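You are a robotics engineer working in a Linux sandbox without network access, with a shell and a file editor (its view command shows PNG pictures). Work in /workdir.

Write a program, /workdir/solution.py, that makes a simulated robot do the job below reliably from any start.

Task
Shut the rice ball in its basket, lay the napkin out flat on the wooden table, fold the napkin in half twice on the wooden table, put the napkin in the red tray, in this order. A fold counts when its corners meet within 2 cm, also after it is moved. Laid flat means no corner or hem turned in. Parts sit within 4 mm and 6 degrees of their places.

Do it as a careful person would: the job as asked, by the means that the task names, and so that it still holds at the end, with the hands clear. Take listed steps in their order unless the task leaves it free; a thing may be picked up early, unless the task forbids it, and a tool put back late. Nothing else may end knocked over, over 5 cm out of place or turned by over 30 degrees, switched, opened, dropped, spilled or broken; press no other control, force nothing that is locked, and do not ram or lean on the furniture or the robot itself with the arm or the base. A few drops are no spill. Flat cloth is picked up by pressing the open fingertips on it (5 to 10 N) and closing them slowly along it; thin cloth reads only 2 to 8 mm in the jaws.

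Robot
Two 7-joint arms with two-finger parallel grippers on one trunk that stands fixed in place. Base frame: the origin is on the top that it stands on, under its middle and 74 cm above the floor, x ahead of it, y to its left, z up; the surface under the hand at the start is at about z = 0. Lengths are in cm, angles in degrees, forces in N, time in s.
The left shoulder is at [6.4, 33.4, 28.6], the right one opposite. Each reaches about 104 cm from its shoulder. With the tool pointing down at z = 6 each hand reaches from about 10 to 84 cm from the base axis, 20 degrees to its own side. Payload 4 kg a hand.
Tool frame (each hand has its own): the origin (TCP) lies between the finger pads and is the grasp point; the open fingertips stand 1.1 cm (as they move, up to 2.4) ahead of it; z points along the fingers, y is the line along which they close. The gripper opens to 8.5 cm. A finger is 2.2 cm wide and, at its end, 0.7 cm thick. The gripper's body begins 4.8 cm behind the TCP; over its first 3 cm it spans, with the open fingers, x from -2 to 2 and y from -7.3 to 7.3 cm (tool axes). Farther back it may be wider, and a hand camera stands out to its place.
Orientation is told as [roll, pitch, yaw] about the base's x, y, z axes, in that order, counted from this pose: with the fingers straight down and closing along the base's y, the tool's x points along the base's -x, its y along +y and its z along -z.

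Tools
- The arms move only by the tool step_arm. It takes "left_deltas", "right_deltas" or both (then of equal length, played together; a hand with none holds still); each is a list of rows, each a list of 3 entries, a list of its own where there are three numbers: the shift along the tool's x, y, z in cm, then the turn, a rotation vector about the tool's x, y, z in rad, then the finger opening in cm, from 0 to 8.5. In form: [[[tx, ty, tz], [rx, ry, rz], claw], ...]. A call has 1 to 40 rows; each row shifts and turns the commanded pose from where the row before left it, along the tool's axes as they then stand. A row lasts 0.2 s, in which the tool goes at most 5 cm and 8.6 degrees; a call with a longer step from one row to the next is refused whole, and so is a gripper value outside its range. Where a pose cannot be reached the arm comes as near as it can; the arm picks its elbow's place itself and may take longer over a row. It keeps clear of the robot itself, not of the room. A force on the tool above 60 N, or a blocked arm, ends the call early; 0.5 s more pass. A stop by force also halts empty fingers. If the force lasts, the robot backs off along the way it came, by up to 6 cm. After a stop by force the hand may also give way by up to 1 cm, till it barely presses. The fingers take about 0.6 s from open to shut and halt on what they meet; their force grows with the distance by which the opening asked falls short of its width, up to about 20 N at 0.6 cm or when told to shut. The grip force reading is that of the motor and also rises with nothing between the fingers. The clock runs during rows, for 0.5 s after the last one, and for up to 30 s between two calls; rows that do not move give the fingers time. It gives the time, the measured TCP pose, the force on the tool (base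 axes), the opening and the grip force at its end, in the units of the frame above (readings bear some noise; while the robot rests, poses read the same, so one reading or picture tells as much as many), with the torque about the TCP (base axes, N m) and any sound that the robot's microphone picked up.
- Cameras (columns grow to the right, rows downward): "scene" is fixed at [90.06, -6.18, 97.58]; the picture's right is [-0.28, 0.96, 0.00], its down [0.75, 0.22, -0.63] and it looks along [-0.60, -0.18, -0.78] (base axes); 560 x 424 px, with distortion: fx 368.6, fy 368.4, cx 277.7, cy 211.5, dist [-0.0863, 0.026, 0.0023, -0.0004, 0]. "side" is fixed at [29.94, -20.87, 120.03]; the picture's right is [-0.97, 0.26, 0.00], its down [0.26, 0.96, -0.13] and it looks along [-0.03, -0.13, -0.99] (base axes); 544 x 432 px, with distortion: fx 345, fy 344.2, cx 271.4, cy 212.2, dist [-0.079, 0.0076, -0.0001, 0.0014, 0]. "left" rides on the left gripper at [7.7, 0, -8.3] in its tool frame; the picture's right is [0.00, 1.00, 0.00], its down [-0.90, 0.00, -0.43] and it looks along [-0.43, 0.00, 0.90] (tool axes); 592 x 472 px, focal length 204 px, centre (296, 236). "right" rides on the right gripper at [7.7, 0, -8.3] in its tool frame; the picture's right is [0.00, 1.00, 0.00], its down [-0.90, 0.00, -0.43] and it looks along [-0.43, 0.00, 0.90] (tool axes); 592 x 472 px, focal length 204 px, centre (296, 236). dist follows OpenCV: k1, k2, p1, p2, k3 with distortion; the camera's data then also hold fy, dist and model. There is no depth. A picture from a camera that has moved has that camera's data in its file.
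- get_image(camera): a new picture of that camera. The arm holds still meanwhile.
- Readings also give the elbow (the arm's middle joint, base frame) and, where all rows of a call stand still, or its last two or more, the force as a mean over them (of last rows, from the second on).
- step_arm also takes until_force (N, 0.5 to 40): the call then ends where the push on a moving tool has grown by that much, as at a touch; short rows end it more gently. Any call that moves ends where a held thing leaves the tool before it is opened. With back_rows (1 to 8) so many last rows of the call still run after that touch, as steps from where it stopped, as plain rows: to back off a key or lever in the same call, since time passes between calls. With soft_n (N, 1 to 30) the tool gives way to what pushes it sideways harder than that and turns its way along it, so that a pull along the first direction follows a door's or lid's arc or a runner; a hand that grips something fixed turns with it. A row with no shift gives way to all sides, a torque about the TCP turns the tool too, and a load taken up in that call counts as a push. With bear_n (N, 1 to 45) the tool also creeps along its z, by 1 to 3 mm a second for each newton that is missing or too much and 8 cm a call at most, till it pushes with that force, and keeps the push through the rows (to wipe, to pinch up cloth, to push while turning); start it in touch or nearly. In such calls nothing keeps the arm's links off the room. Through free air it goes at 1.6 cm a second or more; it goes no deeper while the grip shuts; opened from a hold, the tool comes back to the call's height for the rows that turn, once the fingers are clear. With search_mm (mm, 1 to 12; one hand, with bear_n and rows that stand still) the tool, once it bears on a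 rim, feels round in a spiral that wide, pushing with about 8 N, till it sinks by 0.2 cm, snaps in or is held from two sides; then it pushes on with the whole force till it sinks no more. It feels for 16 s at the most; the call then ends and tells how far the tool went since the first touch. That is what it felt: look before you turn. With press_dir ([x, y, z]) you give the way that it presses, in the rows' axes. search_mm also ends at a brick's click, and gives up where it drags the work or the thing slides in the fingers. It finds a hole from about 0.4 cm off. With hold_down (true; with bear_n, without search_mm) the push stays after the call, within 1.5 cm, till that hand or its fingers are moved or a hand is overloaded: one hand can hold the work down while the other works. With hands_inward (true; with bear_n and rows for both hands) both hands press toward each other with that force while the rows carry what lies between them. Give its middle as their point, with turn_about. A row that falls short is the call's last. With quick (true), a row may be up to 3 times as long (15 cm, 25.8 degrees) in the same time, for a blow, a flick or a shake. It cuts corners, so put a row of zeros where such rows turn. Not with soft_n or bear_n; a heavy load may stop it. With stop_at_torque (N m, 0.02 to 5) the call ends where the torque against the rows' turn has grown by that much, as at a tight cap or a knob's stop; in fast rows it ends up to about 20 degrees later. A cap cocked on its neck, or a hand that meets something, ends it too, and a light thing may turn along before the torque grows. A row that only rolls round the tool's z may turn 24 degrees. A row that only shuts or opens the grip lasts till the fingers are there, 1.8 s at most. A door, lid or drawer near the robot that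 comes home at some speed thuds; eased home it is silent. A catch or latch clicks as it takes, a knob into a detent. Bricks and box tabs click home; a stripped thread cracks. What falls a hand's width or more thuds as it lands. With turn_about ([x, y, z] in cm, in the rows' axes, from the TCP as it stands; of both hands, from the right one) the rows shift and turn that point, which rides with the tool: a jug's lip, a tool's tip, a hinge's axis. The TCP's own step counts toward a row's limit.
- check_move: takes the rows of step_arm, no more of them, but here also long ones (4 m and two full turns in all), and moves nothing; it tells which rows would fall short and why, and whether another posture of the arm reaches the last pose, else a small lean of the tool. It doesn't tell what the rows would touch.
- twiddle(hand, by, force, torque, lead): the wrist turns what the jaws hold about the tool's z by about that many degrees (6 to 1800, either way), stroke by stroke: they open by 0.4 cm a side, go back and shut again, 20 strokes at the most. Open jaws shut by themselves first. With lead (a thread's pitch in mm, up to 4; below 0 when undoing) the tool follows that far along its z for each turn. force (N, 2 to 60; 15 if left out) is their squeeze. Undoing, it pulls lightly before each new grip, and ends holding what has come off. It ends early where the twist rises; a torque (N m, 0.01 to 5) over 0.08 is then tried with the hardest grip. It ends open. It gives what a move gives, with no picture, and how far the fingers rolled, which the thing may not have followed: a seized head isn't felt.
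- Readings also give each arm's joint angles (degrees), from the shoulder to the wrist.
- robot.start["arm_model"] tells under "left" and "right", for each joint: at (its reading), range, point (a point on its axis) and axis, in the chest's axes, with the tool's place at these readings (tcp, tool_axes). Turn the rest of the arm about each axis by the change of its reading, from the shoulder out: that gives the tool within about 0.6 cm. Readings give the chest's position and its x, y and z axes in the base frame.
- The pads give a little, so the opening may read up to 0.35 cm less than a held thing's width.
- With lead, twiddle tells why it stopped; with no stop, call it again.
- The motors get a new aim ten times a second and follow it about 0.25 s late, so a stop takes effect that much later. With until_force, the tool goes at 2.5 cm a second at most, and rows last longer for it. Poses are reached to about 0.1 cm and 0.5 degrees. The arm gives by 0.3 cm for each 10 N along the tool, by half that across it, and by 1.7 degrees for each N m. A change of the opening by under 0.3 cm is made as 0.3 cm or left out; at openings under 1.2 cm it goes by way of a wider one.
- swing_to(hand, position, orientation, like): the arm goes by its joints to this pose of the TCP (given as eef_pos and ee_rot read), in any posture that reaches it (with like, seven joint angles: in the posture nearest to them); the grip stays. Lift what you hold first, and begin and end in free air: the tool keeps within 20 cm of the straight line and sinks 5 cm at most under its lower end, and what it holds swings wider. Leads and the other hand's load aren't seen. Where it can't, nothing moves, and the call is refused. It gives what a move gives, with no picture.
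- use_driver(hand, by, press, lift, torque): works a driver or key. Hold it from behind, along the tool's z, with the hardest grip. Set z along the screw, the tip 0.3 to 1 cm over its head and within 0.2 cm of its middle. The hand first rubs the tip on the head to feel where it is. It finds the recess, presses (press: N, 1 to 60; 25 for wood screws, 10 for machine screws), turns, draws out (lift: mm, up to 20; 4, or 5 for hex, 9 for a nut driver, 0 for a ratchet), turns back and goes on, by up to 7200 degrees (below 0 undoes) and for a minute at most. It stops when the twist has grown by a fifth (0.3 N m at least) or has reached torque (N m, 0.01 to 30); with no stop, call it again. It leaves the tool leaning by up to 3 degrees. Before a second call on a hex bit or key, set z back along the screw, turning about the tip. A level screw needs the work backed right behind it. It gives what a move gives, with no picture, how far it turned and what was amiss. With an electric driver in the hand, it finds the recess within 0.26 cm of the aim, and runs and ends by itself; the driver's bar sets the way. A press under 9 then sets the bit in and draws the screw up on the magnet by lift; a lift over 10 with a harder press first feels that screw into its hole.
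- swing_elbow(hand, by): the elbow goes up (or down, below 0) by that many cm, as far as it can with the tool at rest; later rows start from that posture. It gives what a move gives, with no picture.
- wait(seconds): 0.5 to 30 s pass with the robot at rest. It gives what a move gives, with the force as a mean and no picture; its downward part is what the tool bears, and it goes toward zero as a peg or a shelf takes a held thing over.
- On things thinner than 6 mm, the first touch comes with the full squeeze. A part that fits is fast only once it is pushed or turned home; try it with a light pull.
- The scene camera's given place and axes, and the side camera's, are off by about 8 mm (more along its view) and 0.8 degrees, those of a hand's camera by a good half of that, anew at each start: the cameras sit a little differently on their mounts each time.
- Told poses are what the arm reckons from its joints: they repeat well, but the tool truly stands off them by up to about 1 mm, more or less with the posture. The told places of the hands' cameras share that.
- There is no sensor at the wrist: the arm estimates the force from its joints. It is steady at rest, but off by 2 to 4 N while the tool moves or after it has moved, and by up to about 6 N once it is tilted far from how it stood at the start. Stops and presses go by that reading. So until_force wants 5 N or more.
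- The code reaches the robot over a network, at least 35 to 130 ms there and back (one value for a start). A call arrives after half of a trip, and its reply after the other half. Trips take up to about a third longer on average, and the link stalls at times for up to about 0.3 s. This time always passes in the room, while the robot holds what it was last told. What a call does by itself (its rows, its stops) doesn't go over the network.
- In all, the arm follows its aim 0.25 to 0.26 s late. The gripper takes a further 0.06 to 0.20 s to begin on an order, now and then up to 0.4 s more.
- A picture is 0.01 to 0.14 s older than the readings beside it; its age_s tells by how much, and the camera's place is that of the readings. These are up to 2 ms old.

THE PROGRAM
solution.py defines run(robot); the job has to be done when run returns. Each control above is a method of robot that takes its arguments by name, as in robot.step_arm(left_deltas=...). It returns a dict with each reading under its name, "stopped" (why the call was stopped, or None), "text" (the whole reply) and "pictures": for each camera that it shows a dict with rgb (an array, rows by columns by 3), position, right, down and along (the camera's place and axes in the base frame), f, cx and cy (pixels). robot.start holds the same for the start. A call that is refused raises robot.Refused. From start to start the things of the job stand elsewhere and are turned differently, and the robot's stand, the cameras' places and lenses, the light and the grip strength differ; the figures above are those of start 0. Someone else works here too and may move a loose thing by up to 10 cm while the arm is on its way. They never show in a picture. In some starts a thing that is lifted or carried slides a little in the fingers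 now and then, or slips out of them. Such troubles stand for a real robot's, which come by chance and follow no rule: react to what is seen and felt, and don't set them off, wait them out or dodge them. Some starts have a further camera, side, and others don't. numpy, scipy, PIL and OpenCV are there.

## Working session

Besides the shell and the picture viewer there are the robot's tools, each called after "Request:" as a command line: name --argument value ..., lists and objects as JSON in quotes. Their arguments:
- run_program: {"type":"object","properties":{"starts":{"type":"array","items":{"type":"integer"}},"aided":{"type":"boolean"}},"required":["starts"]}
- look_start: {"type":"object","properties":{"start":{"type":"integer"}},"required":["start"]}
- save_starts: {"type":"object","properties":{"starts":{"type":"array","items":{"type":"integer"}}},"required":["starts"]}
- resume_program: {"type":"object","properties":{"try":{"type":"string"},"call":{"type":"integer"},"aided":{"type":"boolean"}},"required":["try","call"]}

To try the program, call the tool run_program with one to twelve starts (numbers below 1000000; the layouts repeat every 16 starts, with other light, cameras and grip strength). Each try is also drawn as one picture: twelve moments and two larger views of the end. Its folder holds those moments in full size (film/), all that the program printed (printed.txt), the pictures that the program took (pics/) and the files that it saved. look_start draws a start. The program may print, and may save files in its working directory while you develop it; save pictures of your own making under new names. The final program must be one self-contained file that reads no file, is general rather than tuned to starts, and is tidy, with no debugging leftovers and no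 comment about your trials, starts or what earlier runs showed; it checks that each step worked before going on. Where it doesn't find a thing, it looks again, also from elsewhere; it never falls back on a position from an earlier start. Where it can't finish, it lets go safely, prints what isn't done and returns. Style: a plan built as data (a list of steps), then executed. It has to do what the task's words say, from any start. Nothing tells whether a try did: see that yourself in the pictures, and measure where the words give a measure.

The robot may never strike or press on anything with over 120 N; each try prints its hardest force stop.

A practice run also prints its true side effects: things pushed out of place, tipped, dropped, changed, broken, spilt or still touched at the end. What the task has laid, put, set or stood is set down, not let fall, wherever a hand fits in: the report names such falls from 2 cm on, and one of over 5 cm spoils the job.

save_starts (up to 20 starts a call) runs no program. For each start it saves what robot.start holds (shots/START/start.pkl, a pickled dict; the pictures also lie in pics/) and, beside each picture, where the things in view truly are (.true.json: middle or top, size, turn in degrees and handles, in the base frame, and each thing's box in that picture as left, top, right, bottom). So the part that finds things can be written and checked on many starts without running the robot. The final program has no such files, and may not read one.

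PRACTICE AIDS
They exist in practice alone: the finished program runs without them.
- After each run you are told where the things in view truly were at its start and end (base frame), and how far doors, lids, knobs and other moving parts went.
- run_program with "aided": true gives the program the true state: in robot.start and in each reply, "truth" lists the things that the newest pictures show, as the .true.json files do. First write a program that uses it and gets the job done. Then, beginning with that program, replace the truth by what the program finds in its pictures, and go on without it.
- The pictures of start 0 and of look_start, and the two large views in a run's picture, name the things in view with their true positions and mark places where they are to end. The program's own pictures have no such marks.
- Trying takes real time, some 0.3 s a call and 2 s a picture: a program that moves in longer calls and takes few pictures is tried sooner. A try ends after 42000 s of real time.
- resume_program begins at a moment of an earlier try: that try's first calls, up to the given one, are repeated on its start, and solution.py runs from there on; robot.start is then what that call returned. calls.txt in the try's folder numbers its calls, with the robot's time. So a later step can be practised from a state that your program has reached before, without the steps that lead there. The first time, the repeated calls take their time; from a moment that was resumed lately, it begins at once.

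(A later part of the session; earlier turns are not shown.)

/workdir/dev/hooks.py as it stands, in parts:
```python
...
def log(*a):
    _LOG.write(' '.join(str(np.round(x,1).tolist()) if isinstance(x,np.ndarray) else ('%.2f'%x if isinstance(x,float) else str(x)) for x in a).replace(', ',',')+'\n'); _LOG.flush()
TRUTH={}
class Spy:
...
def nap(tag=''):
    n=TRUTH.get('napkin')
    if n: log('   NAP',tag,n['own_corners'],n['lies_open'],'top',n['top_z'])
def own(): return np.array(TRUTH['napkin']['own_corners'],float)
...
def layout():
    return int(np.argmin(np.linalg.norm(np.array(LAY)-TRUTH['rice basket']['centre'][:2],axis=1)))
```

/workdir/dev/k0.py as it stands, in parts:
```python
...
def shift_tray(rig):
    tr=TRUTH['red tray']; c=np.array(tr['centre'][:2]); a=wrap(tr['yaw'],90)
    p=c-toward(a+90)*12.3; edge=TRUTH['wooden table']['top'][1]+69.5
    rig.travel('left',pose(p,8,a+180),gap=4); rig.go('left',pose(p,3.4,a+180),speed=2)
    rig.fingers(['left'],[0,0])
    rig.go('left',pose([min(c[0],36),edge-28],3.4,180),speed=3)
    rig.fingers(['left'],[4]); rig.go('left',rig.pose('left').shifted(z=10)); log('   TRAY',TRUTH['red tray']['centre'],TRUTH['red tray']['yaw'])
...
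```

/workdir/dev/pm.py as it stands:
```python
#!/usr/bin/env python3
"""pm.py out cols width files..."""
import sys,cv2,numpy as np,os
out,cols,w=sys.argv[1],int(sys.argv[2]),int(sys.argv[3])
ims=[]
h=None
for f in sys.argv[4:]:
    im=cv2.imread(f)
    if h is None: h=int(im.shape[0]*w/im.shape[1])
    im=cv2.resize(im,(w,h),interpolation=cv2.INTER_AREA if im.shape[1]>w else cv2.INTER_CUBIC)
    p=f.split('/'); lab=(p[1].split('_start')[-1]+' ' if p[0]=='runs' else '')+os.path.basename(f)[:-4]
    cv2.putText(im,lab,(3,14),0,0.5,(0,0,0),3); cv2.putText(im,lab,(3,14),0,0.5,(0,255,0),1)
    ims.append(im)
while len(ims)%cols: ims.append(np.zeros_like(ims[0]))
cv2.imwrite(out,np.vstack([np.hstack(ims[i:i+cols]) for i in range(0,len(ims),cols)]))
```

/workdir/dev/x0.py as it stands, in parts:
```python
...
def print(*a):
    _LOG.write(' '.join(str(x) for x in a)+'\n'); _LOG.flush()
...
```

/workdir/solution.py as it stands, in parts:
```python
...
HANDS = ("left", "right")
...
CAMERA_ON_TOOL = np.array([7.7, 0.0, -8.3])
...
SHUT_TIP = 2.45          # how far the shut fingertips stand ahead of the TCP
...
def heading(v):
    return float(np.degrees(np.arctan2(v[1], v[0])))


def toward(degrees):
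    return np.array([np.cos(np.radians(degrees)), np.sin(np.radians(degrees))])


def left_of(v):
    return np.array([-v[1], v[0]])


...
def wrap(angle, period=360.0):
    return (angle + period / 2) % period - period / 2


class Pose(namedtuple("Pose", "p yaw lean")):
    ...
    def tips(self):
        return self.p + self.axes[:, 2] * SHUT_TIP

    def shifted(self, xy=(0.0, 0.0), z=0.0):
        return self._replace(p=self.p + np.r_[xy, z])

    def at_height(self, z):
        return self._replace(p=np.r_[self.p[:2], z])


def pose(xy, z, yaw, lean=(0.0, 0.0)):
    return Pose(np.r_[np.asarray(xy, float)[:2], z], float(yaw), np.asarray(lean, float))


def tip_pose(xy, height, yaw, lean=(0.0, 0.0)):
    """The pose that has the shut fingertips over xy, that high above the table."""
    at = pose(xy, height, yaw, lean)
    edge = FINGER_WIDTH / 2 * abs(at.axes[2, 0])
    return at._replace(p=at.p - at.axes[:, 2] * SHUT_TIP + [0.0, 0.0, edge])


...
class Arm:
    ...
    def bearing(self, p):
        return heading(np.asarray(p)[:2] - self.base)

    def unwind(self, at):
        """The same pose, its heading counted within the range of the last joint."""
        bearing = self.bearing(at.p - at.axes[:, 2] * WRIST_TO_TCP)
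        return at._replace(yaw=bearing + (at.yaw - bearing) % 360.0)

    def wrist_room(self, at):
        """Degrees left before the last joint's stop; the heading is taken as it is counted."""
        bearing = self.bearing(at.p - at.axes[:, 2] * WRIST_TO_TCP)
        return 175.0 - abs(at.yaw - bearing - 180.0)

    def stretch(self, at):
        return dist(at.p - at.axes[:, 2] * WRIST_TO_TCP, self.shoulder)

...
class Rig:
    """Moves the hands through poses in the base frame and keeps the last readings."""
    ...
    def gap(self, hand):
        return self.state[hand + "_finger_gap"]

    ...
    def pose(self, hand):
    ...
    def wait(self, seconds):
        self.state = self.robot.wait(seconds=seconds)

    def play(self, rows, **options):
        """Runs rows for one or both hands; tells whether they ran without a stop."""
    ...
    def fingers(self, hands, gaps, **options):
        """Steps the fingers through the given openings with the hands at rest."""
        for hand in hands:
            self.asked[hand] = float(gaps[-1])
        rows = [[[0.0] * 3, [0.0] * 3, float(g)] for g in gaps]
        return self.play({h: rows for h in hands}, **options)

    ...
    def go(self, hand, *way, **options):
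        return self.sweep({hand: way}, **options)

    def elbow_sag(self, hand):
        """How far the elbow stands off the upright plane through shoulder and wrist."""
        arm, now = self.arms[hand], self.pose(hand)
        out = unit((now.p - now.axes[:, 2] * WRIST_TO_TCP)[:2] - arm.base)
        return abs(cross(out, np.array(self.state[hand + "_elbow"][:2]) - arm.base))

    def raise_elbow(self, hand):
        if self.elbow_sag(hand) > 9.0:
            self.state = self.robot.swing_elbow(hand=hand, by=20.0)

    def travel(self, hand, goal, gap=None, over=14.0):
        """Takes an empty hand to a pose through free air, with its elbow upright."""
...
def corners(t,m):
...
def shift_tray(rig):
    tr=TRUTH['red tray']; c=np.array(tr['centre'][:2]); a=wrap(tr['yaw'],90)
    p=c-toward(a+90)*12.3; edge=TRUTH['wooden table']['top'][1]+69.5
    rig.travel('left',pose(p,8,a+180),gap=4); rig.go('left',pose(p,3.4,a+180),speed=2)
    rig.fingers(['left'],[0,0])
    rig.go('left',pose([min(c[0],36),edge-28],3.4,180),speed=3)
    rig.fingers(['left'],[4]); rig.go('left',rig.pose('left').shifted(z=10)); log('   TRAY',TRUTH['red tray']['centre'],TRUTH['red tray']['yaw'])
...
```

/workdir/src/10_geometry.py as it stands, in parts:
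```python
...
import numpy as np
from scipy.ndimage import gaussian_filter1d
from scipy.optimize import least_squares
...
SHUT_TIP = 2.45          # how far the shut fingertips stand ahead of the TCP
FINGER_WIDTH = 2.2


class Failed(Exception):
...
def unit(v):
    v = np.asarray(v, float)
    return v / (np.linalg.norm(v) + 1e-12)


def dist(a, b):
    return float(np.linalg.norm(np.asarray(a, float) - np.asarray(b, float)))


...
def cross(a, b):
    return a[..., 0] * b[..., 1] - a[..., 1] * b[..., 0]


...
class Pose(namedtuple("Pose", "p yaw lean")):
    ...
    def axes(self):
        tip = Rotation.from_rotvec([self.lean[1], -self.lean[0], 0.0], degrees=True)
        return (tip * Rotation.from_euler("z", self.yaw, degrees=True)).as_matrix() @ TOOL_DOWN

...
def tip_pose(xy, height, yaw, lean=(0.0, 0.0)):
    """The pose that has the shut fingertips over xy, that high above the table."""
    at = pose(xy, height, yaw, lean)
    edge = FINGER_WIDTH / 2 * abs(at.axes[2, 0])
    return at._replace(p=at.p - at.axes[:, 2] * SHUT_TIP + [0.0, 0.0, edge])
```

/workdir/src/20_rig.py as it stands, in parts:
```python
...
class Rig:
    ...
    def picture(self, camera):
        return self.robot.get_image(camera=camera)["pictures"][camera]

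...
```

View /workdir/v/b.png

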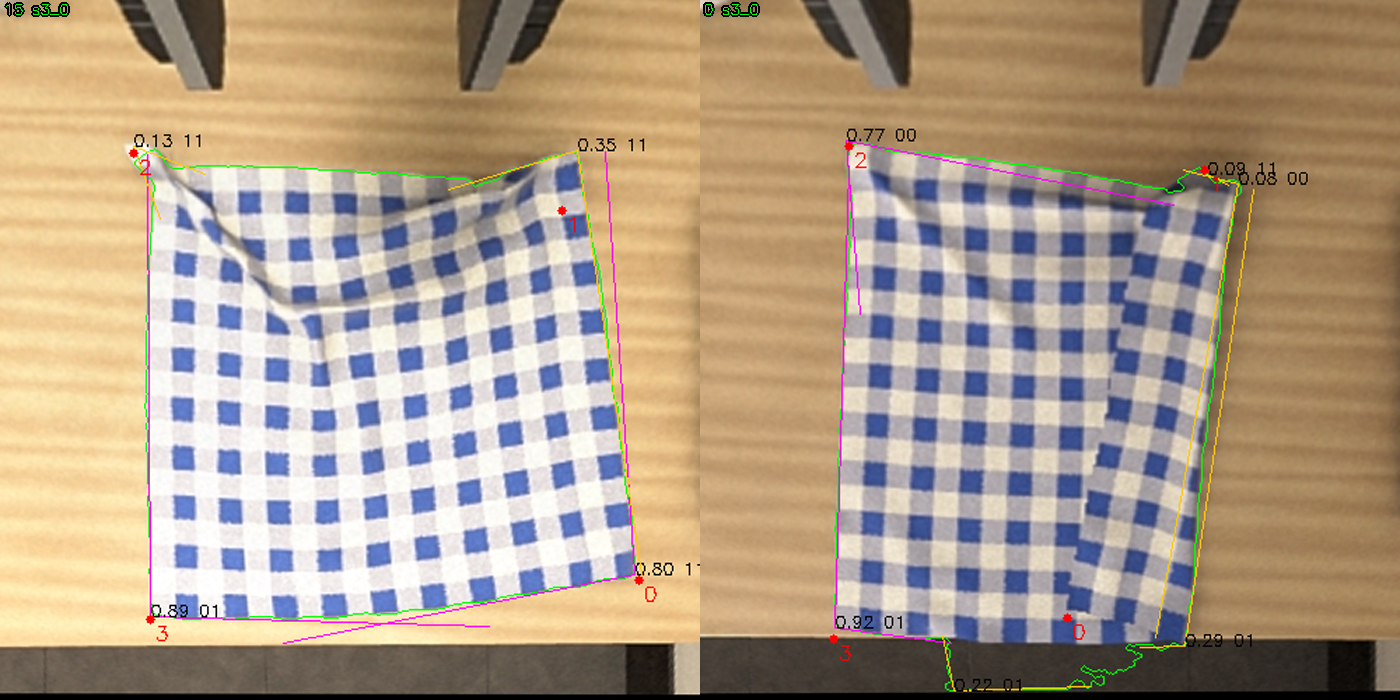

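```bash
cd /workdir
cat > src/30_views.py <<'E'


# ---------------------------------------------------------------- pictures

def camera_axes(picture):
    return np.array([picture["right"], picture["down"], picture["along"]], float)


def project(picture, points):
    """Pixels of points in the base frame."""
    q = (np.asarray(points, float) - picture["position"]) @ camera_axes(picture).T
    depth = np.maximum(q[..., 2], 1e-3)
    x, y = q[..., 0] / depth, q[..., 1] / depth
    if "dist" in picture:
        k1, k2, p1, p2, k3 = picture["dist"]
        r2 = np.minimum(x * x + y * y, 2.0)
        k = 1 + r2 * (k1 + r2 * (k2 + r2 * k3))
        x, y = (x * k + 2 * p1 * x * y + p2 * (r2 + 2 * x * x),
                y * k + p1 * (r2 + 2 * y * y) + 2 * p2 * x * y)
    return np.stack([picture["f"] * x + picture["cx"],
                     picture.get("fy", picture["f"]) * y + picture["cy"]], -1)


def sample(image, pixels):
    pixels = np.asarray(pixels, np.float32)
    flat = pixels.reshape(-1, pixels.shape[-2], 2) if pixels.ndim > 2 else pixels.reshape(1, -1, 2)
    values = cv2.remap(image, flat[..., 0], flat[..., 1], cv2.INTER_LINEAR, borderMode=cv2.BORDER_REPLICATE)
    return values.reshape(pixels.shape[:-1] + image.shape[2:])


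class TopView:
    """A picture redrawn as seen from straight above, for what lies at one height."""

    def __init__(self, picture, centre, half, z=0.1, step=0.1):
        self.step = step
        self.origin = np.asarray(centre, float)[:2] - half
        rows, columns = np.mgrid[0:int(2 * half / step), 0:int(2 * half / step)]
        self.grid = self.origin + np.stack([rows, columns], -1) * step
        pixels = project(picture, np.dstack([self.grid, np.full(rows.shape, z)])).astype(np.float32)
        height, width = picture["rgb"].shape[:2]
        self.seen = ((pixels > 0) & (pixels < [width - 1, height - 1])).all(-1)
        self.rgb = cv2.remap(picture["rgb"], pixels[..., 0], pixels[..., 1], cv2.INTER_CUBIC)
        smooth = cv2.GaussianBlur(self.rgb.astype(np.float32), (0, 0), 1.0) + 6.0
        self.light = smooth.mean(-1)
        self.warmth = np.log(smooth[..., 0] / smooth[..., 2])
        self.redness = np.log(smooth[..., 0] / smooth[..., 1])

    def place(self, pixels):
        return self.origin + np.asarray(pixels, float)[..., ::-1] * self.step

    def pixels(self, places):
        return ((np.asarray(places, float)[..., :2] - self.origin) / self.step)[..., ::-1]

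    def at(self, image, places):
        return sample(image, self.pixels(places))

    def morph(self, mask, operation, radius):
        disc = cv2.getStructuringElement(cv2.MORPH_ELLIPSE, (2 * max(1, round(radius / self.step)) + 1,) * 2)
        return cv2.morphologyEx(mask.astype(np.uint8), operation, disc) > 0

    def distance_from(self, mask):
        return cv2.distanceTransform((~mask).astype(np.uint8), cv2.DIST_L2, 5) * self.step

    def outline(self, mask):
        """The border of the mask's largest part, anticlockwise, a point every millimetre."""
        contours = cv2.findContours(mask.astype(np.uint8), cv2.RETR_EXTERNAL, cv2.CHAIN_APPROX_NONE)[0]
        points = self.place(max(contours, key=cv2.contourArea)[:, 0])
        if cross(points, np.roll(points, -1, 0)).sum() < 0:
            points = points[::-1]
        points = gaussian_filter1d(points, 1.5, axis=0, mode="wrap")
        points = np.vstack([points, points[:1]])
        run = np.r_[0.0, np.cumsum(np.linalg.norm(np.diff(points, axis=0), axis=1))]
        marks = np.arange(0.0, run[-1], 0.1)
        return np.c_[np.interp(marks, run, points[:, 0]), np.interp(marks, run, points[:, 1])]


def filled_part(mask, weights):
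    """The connected part of the mask that holds most of the weights, holes filled."""
    count, labels = cv2.connectedComponents(mask.astype(np.uint8))
    part = np.zeros(mask.shape, np.uint8)
    if count > 1:
        best = 1 + np.argmax(np.bincount(labels.ravel(), weights.ravel(), count)[1:])
        contours = cv2.findContours((labels == best).astype(np.uint8), cv2.RETR_EXTERNAL, cv2.CHAIN_APPROX_NONE)[0]
        cv2.drawContours(part, contours, -1, 1, -1)
    return part > 0


def fit_line(points):
    """A point on the line through the points, and its direction from first to last."""
    middle = points.mean(0)
    way = np.linalg.svd(points - middle, full_matrices=False)[2][0]
    return middle, way if way @ (points[-1] - points[0]) > 0 else -way
E
cat > src/35_cloth_view.py <<'E'


# ---------------------------------------------------------------- seeing the napkin

NAPKIN = 35.0            # side of the napkin
CHECK = NAPKIN / 20      # side of one of its checks

# u and v run along the two edges; match tells how well the checks fit a true corner that lies
# flat, and blue which of the two edges has a blue stripe along it.
Corner = namedtuple("Corner", "tip u v match blue")


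class Cloth:
    """The napkin as one top view shows it."""

    def __init__(self, view, mask):
        self.view, self.mask = view, mask
        self.outline = view.outline(mask)
        self.area = mask.sum() * view.step ** 2
        self.middle = view.grid[mask].mean(0)
        self.depth = view.distance_from(~mask)
        self.corners = sorted(self.find_corners(), key=lambda c: -c.match)

    @classmethod
    def find(cls, view, allowed):
        """The blue checks and the pale ones among them, told from the wood by their colour."""
        usable = view.seen & allowed
        lit = usable & (view.light > 45)
        if lit.sum() < 500:
            return None
        wood = np.percentile(view.warmth[lit], 80)
        blue = view.morph(usable & (view.warmth < wood - 0.95) & (view.rgb[..., 2] > 45), cv2.MORPH_OPEN, 0.2)
        if blue.sum() * view.step ** 2 < 12.0:
            return None
        away = view.distance_from(blue)
        core = view.morph(blue, cv2.MORPH_CLOSE, 2.0)
        white = np.percentile(view.warmth[core], 85)
        around = (lit & (away > 3.5) & (away < 8.0) & (abs(view.warmth - wood) < 0.3)).astype(np.float32)
        window = (int(20 / view.step),) * 2
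        local = (cv2.blur(view.warmth * around, window) + 1e-3 * wood) / (cv2.blur(around, window) + 1e-3)
        bright = view.light > 0.3 * np.percentile(view.light[core], 85)
        pale = usable & (view.warmth < (white + local) / 2) & (away < 3.2) & (bright | core)
        mask = filled_part(view.morph(pale, cv2.MORPH_OPEN, 0.2), blue)
        return cls(view, mask) if mask.sum() * view.step ** 2 > 60.0 else None

    def inside(self, places):
        """How far inside the outline the places lie."""
        return self.view.at(self.depth, places)

    def weave(self, tip, u, v, size=5.2):
        """How well the checks fit those of a corner at tip, and which edges are blue."""
        a, b = np.meshgrid(*[np.arange(0.3, size, 0.2)] * 2, indexing="ij")
        seen = -self.view.at(self.view.warmth, tip + a[..., None] * u + b[..., None] * v)
        seen = unit(seen - seen.mean())
        fits = []
        for blue in ((0, 0), (0, 1), (1, 0), (1, 1)):
            p, q = (b // CHECK + blue[0]) % 2, (a // CHECK + blue[1]) % 2
            model = 0.25 * (p + q) + 0.5 * p * q
            fits.append((float((unit(model - model.mean()) * seen).sum()), blue))
        return max(fits)

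    def find_corners(self):
        line, count = self.outline, len(self.outline)
        ahead, behind = np.roll(line, -25, 0) - line, line - np.roll(line, 25, 0)
        turn = np.degrees(np.arctan2(cross(behind, ahead), (behind * ahead).sum(1)))
        for i in np.flatnonzero((turn > 45) & (turn == maximum_filter1d(turn, 31, mode="wrap"))):
            a, u = fit_line(line[(i + np.arange(6, 50)) % count])
            b, v = fit_line(line[(i - np.arange(6, 50)) % count])
            angle = np.degrees(np.arctan2(cross(u, v), u @ v))
            if 25 < angle < 140:
                tip = a + u * cross(b - a, v) / cross(u, v)
                tip = tip if dist(tip, line[i]) < 1.0 else line[i]
                match, blue = self.weave(tip, u, v)
                yield Corner(tip, u, v, match - max(0.0, abs(angle - 90) - 15) / 100, blue)

    def quad(self):
        """The four points of the outline that span the most, anticlockwise."""
        points = self.outline[::2]
        hull = points[np.sort(cv2.convexHull(points.astype(np.float32), returnPoints=False)[:, 0])]
        across = hull[None] - hull[:, None]
        sides = cross(across[:, :, None], across[:, None, :])
        i, k = np.unravel_index(np.argmax(sides.max(2) - sides.min(2)), sides.shape[:2])
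        return hull[[i, sides[i, k].argmin(), k, sides[i, k].argmax()]]

    def corner_at(self, point, within=1.5):
        near = [c for c in self.corners if dist(c.tip, point) < within]
        return near[0] if near else None
E
python3 - <<'E'
import re
s=open('/workdir/src/10_geometry.py').read()
s=s.replace("from scipy.ndimage import gaussian_filter1d","from scipy.ndimage import gaussian_filter1d, maximum_filter1d")
s=s.replace("FINGER_WIDTH = 2.2\n","FINGER_WIDTH = 2.2\nFINGER_THICKNESS = 0.7\n")
s=s.replace("edge = FINGER_WIDTH / 2 * abs(at.axes[2, 0])","edge = FINGER_WIDTH / 2 * abs(at.axes[2, 0]) + FINGER_THICKNESS * abs(at.axes[2, 1])")
open('/workdir/src/10_geometry.py','w').write(s)
E
cat > dev/draw.py <<'E'
def draw(cl,extra=(),marks=()):
    t=cl.view; im=t.rgb[...,::-1].copy()
    cv2.drawContours(im,cv2.findContours(cl.mask.astype(np.uint8),cv2.RETR_EXTERNAL,cv2.CHAIN_APPROX_NONE)[0],-1,(0,255,0),1)
    I=lambda p:tuple(int(x) for x in t.pixels(p).round())
    for c in cl.corners:
        col=(255,0,255) if c.match>0.7 else (0,200,255)
        for d in (c.u,c.v): cv2.line(im,I(c.tip),I(c.tip+d*5),col,1)
        if c.match>0.45: cv2.putText(im,'%.2f'%c.match,I(c.tip+[-.5,0]),0,.55,(0,0,0),1)
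    for i,c in enumerate(extra): cv2.circle(im,I(c),3,(0,0,255),-1); cv2.putText(im,str(i),I(np.array(c[:2])+[1.8,.3]),0,.6,(0,0,255),2)
    for c in marks: cv2.drawMarker(im,I(c),(0,160,0),0,12,2)
    return im
def load(f):
    import json
    d=json.load(open(f[:-4]+'.json')); p=d.get('cam',d); p['rgb']=cv2.imread(f)[...,::-1].copy(); p['position']=np.array(p['position'])
    return p,d.get('truth'),d.get('state')
E
cat > dev/t3.py <<'E'
import glob,time,sys
exec(''.join(open(f).read() for f in ['src/10_geometry.py','src/30_views.py','src/35_cloth_view.py','dev/draw.py']))
k=0
for r in ['0','6','13','15','7','5','14','8']:
    fs=sorted(glob.glob('runs/007_start%s/p0*_*.png'%r))
    for f in ([fs[0],fs[-1]]):
        p,T,_=load(f); n=T['napkin']; t0=time.time()
        v=TopView(p,n['centre'],25); tb=T['wooden table']['top']
        cl=Cloth.find(v,(v.grid[...,0]<tb[0]+39)&(v.grid[...,1]>tb[1]-69.5))
        im=draw(cl,n['own_corners'],cl.quad()); cv2.imwrite('v/t%02d.png'%k,im); k+=1
print(time.time()-t0)
E
python3 dev/t3.py && python3 dev/pm.py v/b.png 6 300 v/t0*.png v/t1[0-5].png
```

```text
0.06024670600891113
```

View /workdir/v/b.png

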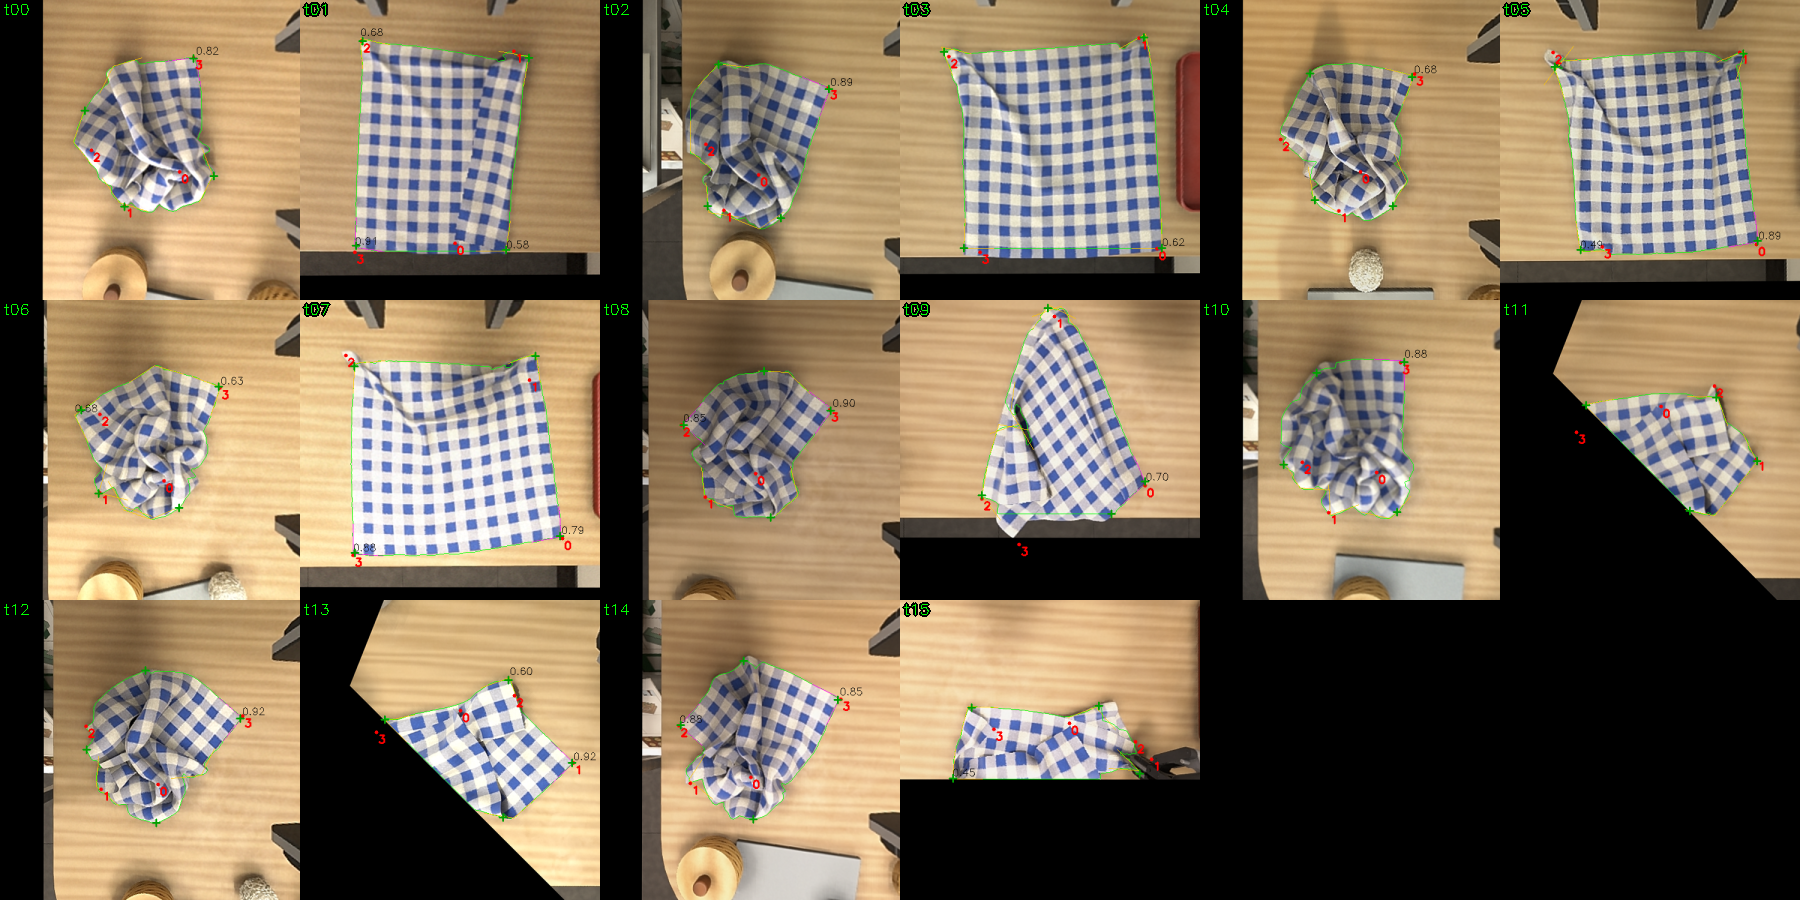

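```bash
cd /workdir && sed -i 's/abs(angle - 90) - 15) \/ 100/abs(angle - 90) - 28) \/ 100/' src/35_cloth_view.py && cat > dev/k1.py <<'E'


def tip_reach(gap): return SHUT_TIP - 1.3 * (gap / 8.5) ** 3
def reachable(rig, hand, xy, height, yaw, lean=(0., 0.), level=False):
    arm = rig.arms[hand]; way = unit(arm.base - np.asarray(xy)[:2])
    if level: way = toward(yaw) * np.sign(way @ toward(yaw))
    for extra in range(0, 31, 2):
        at = tip_pose(xy, height, yaw, np.asarray(lean) + way * extra)
        if arm.stretch(at) > 25.5: break
    return at
def pick_yaw(rig, hand, xy, yaw, turn=0., end=None):
    arm = rig.arms[hand]; now = rig.pose(hand).yaw
    def worth(y):
        a = arm.unwind(pose(xy, 5, y)); b = pose(xy if end is None else end, 5, a.yaw + turn)
        return min(arm.wrist_room(a), arm.wrist_room(b), 45) - 0.05 * abs(a.yaw - now), a.yaw
    return max(worth(yaw), worth(yaw + 180))[1]
def travel_all(rig, goals, gap=None, over=10.):
    goals = {h: rig.arms[h].unwind(g) for h, g in goals.items()}
    easy = all(abs(g.yaw - rig.pose(h).yaw) <= 100 and rig.elbow_sag(h) <= 12 for h, g in goals.items())
    if easy and len(goals) > 1:
        ways = {h: [rig.pose(h).at_height(max(over, rig.pose(h).p[2])), g.at_height(max(over, g.p[2])), g] for h, g in goals.items()}
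        if rig.sweep(ways, 4.8, gap=gap): return True
    return all([rig.travel(h, g, gap=gap, over=over) for h, g in goals.items()])
def pinch(rig, grips, opening=5., press=7.):
    travel_all(rig, {h: g.shifted(z=4) for h, g in grips.items()}, gap=opening)
    rig.sweep({h: [g.shifted(z=0.4 - SHUT_TIP + tip_reach(opening))] for h, g in grips.items()}, 2.5)
    bias = {h: float(np.clip(rig.force(h)[2], -2, 5)) for h in grips}
    groups = [list(grips)] if np.ptp(list(bias.values())) < 3 else [[h] for h in grips]
    for hands in groups:
        force = press + float(np.mean([bias[h] for h in hands]))
        rig.fingers(hands, [opening] * 5, bear_n=force)
        if not rig.fingers(hands, list(np.arange(opening - 0.7, 1.1, -0.7)) + [0, 0], bear_n=force):
            rig.fingers(hands, [0, 0], bear_n=force)
    log('   PINCH', [rig.gap(h) for h in grips], 'bias', list(bias.values())); nap('pinched')
    return held(rig, grips)
def held(rig, hands): return all(rig.gap(h) > 0.08 for h in hands)
class Pair:
    def __init__(s, rig, splay=0.):
        s.rig = rig; s.splay = splay; s.sync()
        s.turn = {h: rig.pose(h).yaw - s.line for h in HANDS}
    def sync(s):
        a, b = (s.rig.pose(h).tips for h in HANDS)
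        s.mid, s.line, s.width = (a + b)[:2] / 2, wrap(heading(b - a) + 90) - 90, dist(a, b)
    def poses(s, mid, height, line=None, width=None, pitch=0.):
        line = s.line if line is None else line; width = s.width if width is None else width
        e = toward(line)
        return {h: reachable(s.rig, h, np.asarray(mid) - k * e * width / 2, height, line + s.turn[h], k * e * s.splay + left_of(e) * pitch) for h, k in (('left', 1), ('right', -1))}
    def sweep(s, stations, speed=3.5, **o):
        ok = s.rig.sweep({h: [st[h] for st in stations] for h in HANDS}, speed, **o); s.sync(); return ok
    def hang(s, mid, height, line, width):
        mid = np.asarray(mid, float)
        ok = s.sweep([s.poses(s.mid + (mid - s.mid) * a, height * b, s.line + (line - s.line) * a, s.width + (width - s.width) * c) for a, b, c in ((0, .12, 0), (.3, .6, .5), (.7, .95, 1), (1, 1, 1))], 4)
        for h in HANDS: s.rig.raise_elbow(h)
        s.height = height; nap('hung'); return ok
    def tighten(s, most):
        w0 = s.width; s.sweep([s.poses(s.mid, s.height, width=most)], 0.4, until_force=6.)
        log('   TIGHT from', w0, 'to', s.width, 'most', most, s.rig.state['stopped'], [s.rig.gap(h) for h in HANDS], [s.rig.force(h) for h in HANDS])
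        if s.rig.state['stopped']: s.width -= 1.0
    def lay(s, way, run, end=0.3, pitch=0., speed=3.):
        d = left_of(toward(s.line)) * way; H = s.height; m = s.mid
        st = [s.poses(m + d * 3, H - 1.5), s.poses(m + d * (run / 2 + 1), H / 2 + .5, pitch=way * pitch / 2), s.poses(m + d * (run - .5), end + 2.5, pitch=way * pitch), s.poses(m + d * run, end, pitch=way * pitch)]
        ok = s.sweep(st, speed); nap('laid'); return ok
def lift_off(rig, hands, z=9): rig.sweep({h: [rig.pose(h).shifted(z=z)] for h in hands}, 4)
def let_go(rig, hands, gap=4): rig.fingers(hands, [2, gap]); lift_off(rig, hands)
def spread(rig, ways, opening=5.5, extra=1.5, press=4.):
    rig.fingers(ways, [0] * 4, bear_n=press)
    gaps = list(np.linspace(1.3, opening, 7)) + [opening] * 3; shifts = list(np.diff([0] + gaps[:7]) / 2) + [extra / 3] * 3
    rows = {h: [[(rig.pose(h).axes.T @ np.r_[d * t, 0]).tolist(), [0, 0, 0], float(g)] for g, t in zip(gaps, shifts)] for h, d in ways.items()}
    rig.asked.update({h: opening for h in ways}); rig.play(rows, bear_n=press); nap('spread')
def look_pose(rig, hand, xy, height, yaw=None):
    arm = rig.arms[hand]
    if yaw is None:
        b = arm.bearing(xy); yaw = float(np.clip(rig.pose(hand).yaw, b + 50, b + 310)); yaw = 90 * round(yaw / 90) if arm.wrist_room(pose(xy, 5, 90 * round(yaw / 90))) > 25 else yaw
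    at = pose(xy, height, yaw, -8 * toward(yaw)); return at._replace(p=at.p - at.axes @ CAMERA_ON_TOOL)
class W: pass
def see(rig, hand, centre, half, name):
    v = TopView(rig.picture(hand), centre, half); g = v.grid
    cl = Cloth.find(v, (g[..., 0] < W.front) & (g[..., 1] > W.right) & (g[..., 1] < W.rim))
    nap(name)
    if cl: cv2.imwrite(name + '.png', draw(cl, own())); log('   SEE', name, 'area %.2f' % (cl.area / NAPKIN ** 2), [(round(c.match, 2), c.blue) for c in cl.corners[:4]])
    return cl
def park(rig, hand): return look_pose(rig, hand, [36, 26 if hand == 'left' else -30], 33)
def overview(rig, name, centre=None, height=43, half=26):
    centre = np.array([W.front - 20, W.yc]) if centre is None else centre
    L = rig.pose('left')
    travel_all(rig, {'left': pose([38, 24], 24, float(np.clip(L.yaw, 40, 290))), 'right': look_pose(rig, 'right', centre, height)})
    return see(rig, 'right', centre, half, name)
def slide_tray(rig, to, turn):
    tr = TRUTH['red tray']; c = np.array(tr['centre'][:2]); a = wrap(tr['yaw'], 90); p = c - toward(a + 90) * 12.3
    rig.travel('left', pose(p, 7, a + 180), gap=4); rig.go('left', pose(p, 3.4, a + 180), speed=2.5)
    rig.fingers(['left'], [0, 0])
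    rig.go('left', pose(np.array(to) - toward(turn + 90) * 12.3, 3.4, 180 + turn), speed=3)
    rig.fingers(['left'], [4]); lift_off(rig, ['left']); log('   TRAY', TRUTH['red tray']['centre'], TRUTH['red tray']['yaw'])
def corner_grip(rig, hand, tip, hem, side, turn, end, along=1.8, inset=3.5):
    p = tip + hem * along + side * inset; ridge = heading(hem)
    return reachable(rig, hand, p, 0, pick_yaw(rig, hand, p, ridge, turn, end), level=True)
def lay_curtain(rig, way, width, most, how):
    pr = Pair(rig); L = 29.; far = W.front - 2.5 - (NAPKIN if way > 0 else 0)
    pr.hang([far - 3 * way, W.yc], L + 3, -90, width)
    if most: pr.tighten(most)
    else: rig.wait(0.5)
    if not held(rig, HANDS): log('   LOST')
    pr.lay(way, L + 3, pitch=20 if how == 2 else 0)
    if how == 2: pr.sweep([pr.poses(pr.mid, 0.3)])
    rig.picture('left')
    if how: spread(rig, {h: np.array([way, 0.]) for h in HANDS}); rig.picture('left'); lift_off(rig, HANDS)
    else: let_go(rig, HANDS)
def untangle(rig, V, centre, tag):
    rig.travel('right', look_pose(rig, 'right', centre, 34, 90 if centre[1] < -45 else None))
    cl = see(rig, 'right', centre, 22, tag + 'a')
    cs = [c for c in cl.corners if c.tip[1] > W.right + 8]
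    c = max(cs, key=lambda c: c.match)
    i = np.argmin(np.linalg.norm(cl.outline - c.tip, axis=1)); n = len(cl.outline); opts = []
    for sgn, d, blue in ((1, c.u, c.blue[0]), (-1, c.v, c.blue[1])):
        pts = cl.outline[(i + sgn * np.arange(int(V['q'] * 10) - 25, int(V['q'] * 10) + 25)) % n]; m, e = fit_line(pts)
        opts.append(((m - c.tip) @ d - 2 * abs(cross(d, m - c.tip)) + 5 * e @ d, m, e, left_of(e) * sgn, blue))
    _, m, e, f, blue = max(opts, key=lambda o: o[0])
    q = m + f * (1.8 if V['Q'] == 'H' else 3.5); yaw = pick_yaw(rig, 'right', q, heading(f if V['Q'] == 'H' else e))
    g = reachable(rig, 'right', q, 0, yaw, level=True); log('   Q', q, 'blue', blue)
    if not pinch(rig, {'right': g}): let_go(rig, ['right']); return False
    way = [pose(q, 20, yaw), pose(q + [5, 5], 50, yaw), pose([28, -50], 52, (yaw + 180) / 2), pose([33, -25], 50, 180)] if q[1] < -45 else [pose(q, 20, yaw), pose(q, 46, yaw)]
    for k, y in enumerate((180, 120, 240)):
        rig.go('right', *way, tip_pose([32, 7], 44, y), speed=4.5); nap('hang'); rig.raise_elbow('right')
        if not held(rig, ['right']): let_go(rig, ['right']); return False
        rig.go('right', tip_pose([32, 1], 39, y), tip_pose([32, -28], 11, y), tip_pose([32, -36], 8, y), speed=3)
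        rig.travel('left', look_pose(rig, 'left', [32, -3], 30, 90))
        cl = see(rig, 'left', [32, -5], 18, tag + 'b%d' % k); R = rig.pose('right').tips
        far = np.linalg.norm(cl.outline - R[:2], axis=1); cs = [c for c in cl.corners if dist(c.tip, R[:2]) > far.max() - 7]
        if cs and cs[0].match > 0.75 or k == 2: break
        rig.travel('left', pose([36, 28], 24, 90)); way = [tip_pose([32, -25], 30, y)]
    c = cs[0]
    first = c.blue[0] != blue if c.blue[0] != c.blue[1] else c.u[0] < c.v[0]
    hem, side = (c.u, c.v) if first else (c.v, c.u)
    way = 1 if hem[0] < side[0] else -1
    turn = wrap(-90 - heading(hem)); log('   A', c.match, c.blue, 'way', way, 'turn', turn)
    if V['A'] == 'P': g = corner_grip(rig, 'left', c.tip, hem, side, turn, [35, 12])
    else: p = c.tip + unit(c.u + c.v) * 4.5; g = reachable(rig, 'left', p, 0, pick_yaw(rig, 'left', p, heading(c.u + c.v), turn, [35, 12]))
    if not pinch(rig, {'left': g}):
        rig.fingers(['left'], [5])
        if not pinch(rig, {'left': g}, 5.5, 9): let_go(rig, HANDS); return False
    pr = Pair(rig); pr.hang([19 if way > 0 else W.front - 3, W.yc], 29, -90, pr.width); pr.tighten(38)
    if not held(rig, HANDS): pr.lay(way, 30, 1.5); let_go(rig, HANDS); return False
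    pr.lay(way, W.front - 25, 1.5); let_go(rig, ['right'])
    cen = np.array([W.front - 20, W.yc]); rig.travel('right', look_pose(rig, 'right', cen + [0, -7], 36))
    cl = see(rig, 'right', cen, 26, tag + 'c'); A = rig.pose('left').tips[:2]
    cs = [c for c in cl.corners if 22 < dist(c.tip, A) < 36 and (A - c.tip)[0] * way > 12]
    if not cs: let_go(rig, ['left']); return False
    c = cs[0]; hem, side = (c.u, c.v) if c.u @ (A - c.tip) > c.v @ (A - c.tip) else (c.v, c.u)
    g = corner_grip(rig, 'right', c.tip, hem, side, wrap(90 - heading(hem)), [35, -18]); log('   D', c.match, c.blue)
    if not pinch(rig, {'right': g}):
        rig.fingers(['right'], [5])
        if not pinch(rig, {'right': g}, 5.5, 9): let_go(rig, HANDS); return False
    lay_curtain(rig, -way, 26, 32.5, V['R']); return True
def lay_again(rig, cl, how):
    Q = cl.quad(); opts = []
    cs = [cl.corner_at(p) for p in Q]; sc = [c.match if c else 0 for c in cs]
    for i in range(4):
        j = (i + 1) % 4; e = unit(Q[j] - Q[i])
        if abs(e[1]) > 0.65 and dist(Q[i], Q[j]) > 22: opts.append((2 * min(sc[i], sc[j]) + sc[i] + sc[j], i, j, e))
    if not opts: return False
    _, i, j, e = max(opts, key=lambda o: o[0]); way = 1 if e[1] > 0 else -1; G = {}
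    for k, sgn, other in ((i, 1, i - 1), (j, -1, (j + 1) % 4)):
        h = 'left' if sgn * way < 0 else 'right'
        if sc[k] > 0.6: tip, hem, side = cs[k].tip, *((cs[k].u, cs[k].v) if sgn > 0 else (cs[k].v, cs[k].u))
        else: tip, hem, side = Q[k], e * sgn, unit(Q[other] - Q[k])
        for step in np.arange(0, 5, 0.5):
            g = corner_grip(rig, h, tip + unit(hem + side) * step, hem, side, wrap(90 - heading(e), 180), [35, 12 if h == 'left' else -18])
            if cl.inside(g.tips[:2] + np.outer([-2.6, 2.6], g.axes[:2, 1])).min() > 0.3: break
        G[h] = g
    log('   AGAIN', sc[i], sc[j], 'way', way)
    if not pinch(rig, G): let_go(rig, HANDS); return True
    clean = min(sc[i], sc[j]) > 0.7
    lay_curtain(rig, way, 30.8 if clean else dist(G['left'].tips, G['right'].tips), None if clean else 32, how); return True
def is_flat():
    oc = own(); sides = [dist(oc[i], oc[i - 1]) for i in range(4)]
    log('   FLAT?', TRUTH['napkin']['lies_open'], np.array(sides), 'top', TRUTH['napkin']['top_z'])
    return TRUTH['napkin']['lies_open'] >= 0.93 and min(sides) > 33
def drape(rig, ends, inset, opening, splay, line, start, way, run, pitch, end=0.4):
    a, b = ends; e = unit(b - a); G = {}
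    for h, p, k in (('left', a, 1), ('right', b, -1)):
        p = p + e * k * inset; yaw = heading(e * k) if splay else pick_yaw(rig, h, p, heading(e))
        G[h] = reachable(rig, h, p, 0, yaw, e * k * splay, level=True)
    if not pinch(rig, G, opening): let_go(rig, HANDS); return False
    rig.picture('right')
    pr = Pair(rig, splay); pr.hang(start, NAPKIN / 2 - opening / 2 + 2.5, line, pr.width); rig.wait(0.5); rig.picture('scene')
    log('   HELD', [rig.gap(h) for h in HANDS])
    pr.lay(way, run, end, pitch, 2.5); d = left_of(toward(pr.line)) * way; rig.picture('right')
    rig.fingers(HANDS, [1.5]); nap('opened')
    rig.sweep({h: [rig.pose(h).shifted(d * 1.5, 1.5), rig.pose(h).shifted(d * 3, 5), rig.pose(h).shifted(d * 3, 12)] for h in HANDS}, 2.5, gap=2.5); return True
def mismatch(tag, pairs):
    oc = own(); log('   MISS', tag, [round(dist(oc[i], oc[j]), 1) for i, j in pairs], 'top', TRUTH['napkin']['top_z'])
E
cat > dev/e7.py <<'E'
def run(robot):
    robot=Spy(robot); rig=Rig(robot); L=layout(); T=TRUTH
    V=dict(Q='HP'[L%2],q=(9,12)[(L//2)%2],R=L%3,A='PD'[(L//4)%2],op=(5,6.5)[(L//2)%2],pitch=(0,-25)[L%2]); log('VARIANT',L,V)
    tb=T['wooden table']['top']; W.front=tb[0]+39; W.right=tb[1]-69.5; edge=tb[1]+69.5
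    slide_tray(rig,[min(T['red tray']['centre'][0],36),edge-14.5],0); W.rim=edge-27.2; W.yc=min(-2,W.rim-20.5)
    rig.travel('left',pose([36,28],24,100))
    flat=False; centre=np.array(T['napkin']['centre'][:2]); cl=None; passes=0
    for k in range(4):
        if cl is not None and cl.area>0.62*NAPKIN**2 and lay_again(rig,cl,(V['R']+passes)%3 if passes else V['R']): passes+=1
        elif k<3: untangle(rig,V,centre,'u%d'%k)
        else: break
        centre=np.array(T['napkin']['centre'][:2])
        if centre[1]<-45: continue
        cl=overview(rig,'o%d'%k); flat=is_flat()
        if flat: break
    log('FLAT',flat,robot.n)
    if flat or (cl is not None and T['napkin']['lies_open']>0.85):
        oc=own()[:,:2]; o=np.argsort(oc[:,0]); rear,frt=o[:2],o[2:]
        rear=sorted(rear,key=lambda i:oc[i,1]); frt=sorted(frt,key=lambda i:oc[i,1]); P1=[rear,frt]
        def on_hem(p,e):
            s=np.arange(-3,5,.1); ins=cl.inside(p+np.outer(s,e))>0; return p+e*s[np.argmax(ins)]
        a,b=oc[rear].mean(0),oc[frt].mean(0); e=unit(b-a); a,b=on_hem(a,e),on_hem(b,-e)
        if drape(rig,(a,b),1.8,V['op'],0,0,[W.front-21,-22],1,21,V['pitch']):
            cl=overview(rig,'f1',np.array([W.front-21,-8])); mismatch('fold1',P1)
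            Q=cl.quad(); o=np.argsort(Q[:,1]); a,b=Q[o[2:]].mean(0),Q[o[:2]].mean(0); xm=(own()[rear,0].mean()+own()[frt,0].mean())/2
            a[0]+=xm-(a[0]+b[0])/2; b[0]=2*xm-a[0]; e=unit(b-a); a,b=on_hem(a,e),on_hem(b,-e)
            if drape(rig,(a,b),1.8,V['op'],8,-90,[22,-15],1,21,V['pitch']):
                cl=overview(rig,'f2',np.array([36,-15]),30,15); ALL=[(i,j) for i in range(4) for j in range(i)]; mismatch('fold2',ALL)
                slide_tray(rig,[36,12],0); W.rim=60; rig.travel('left',pose([38,24],20,180))
                Q=cl.quad(); o=np.argsort(Q[:,0]); f=sorted(Q[o[2:]],key=lambda p:-p[1]); e=unit(f[1]-f[0]); n=left_of(e)*(V['op']/2+1.0)
                if drape(rig,(f[0]-n,f[1]-n),1.8,V['op'],8,-90,[24.5,12],1,20.5-V['op']/2-1,V['pitch']*.6,0.9):
                    overview(rig,'f3',np.array([36,12]),30,15); mismatch('tray',ALL)
    log('real',_time.time()-robot.t0)
E
cat > dev/build.sh <<'E'
#!/bin/bash
cd /workdir; cat src/10* src/20* src/30* src/35* dev/hooks.py dev/draw.py "$@" > solution.py; python3 -m py_compile solution.py && python3 -m pyflakes solution.py 2>/dev/null | head
E
chmod +x dev/build.sh; dev/build.sh dev/k1.py dev/e7.py
```

```text
(no output)
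```

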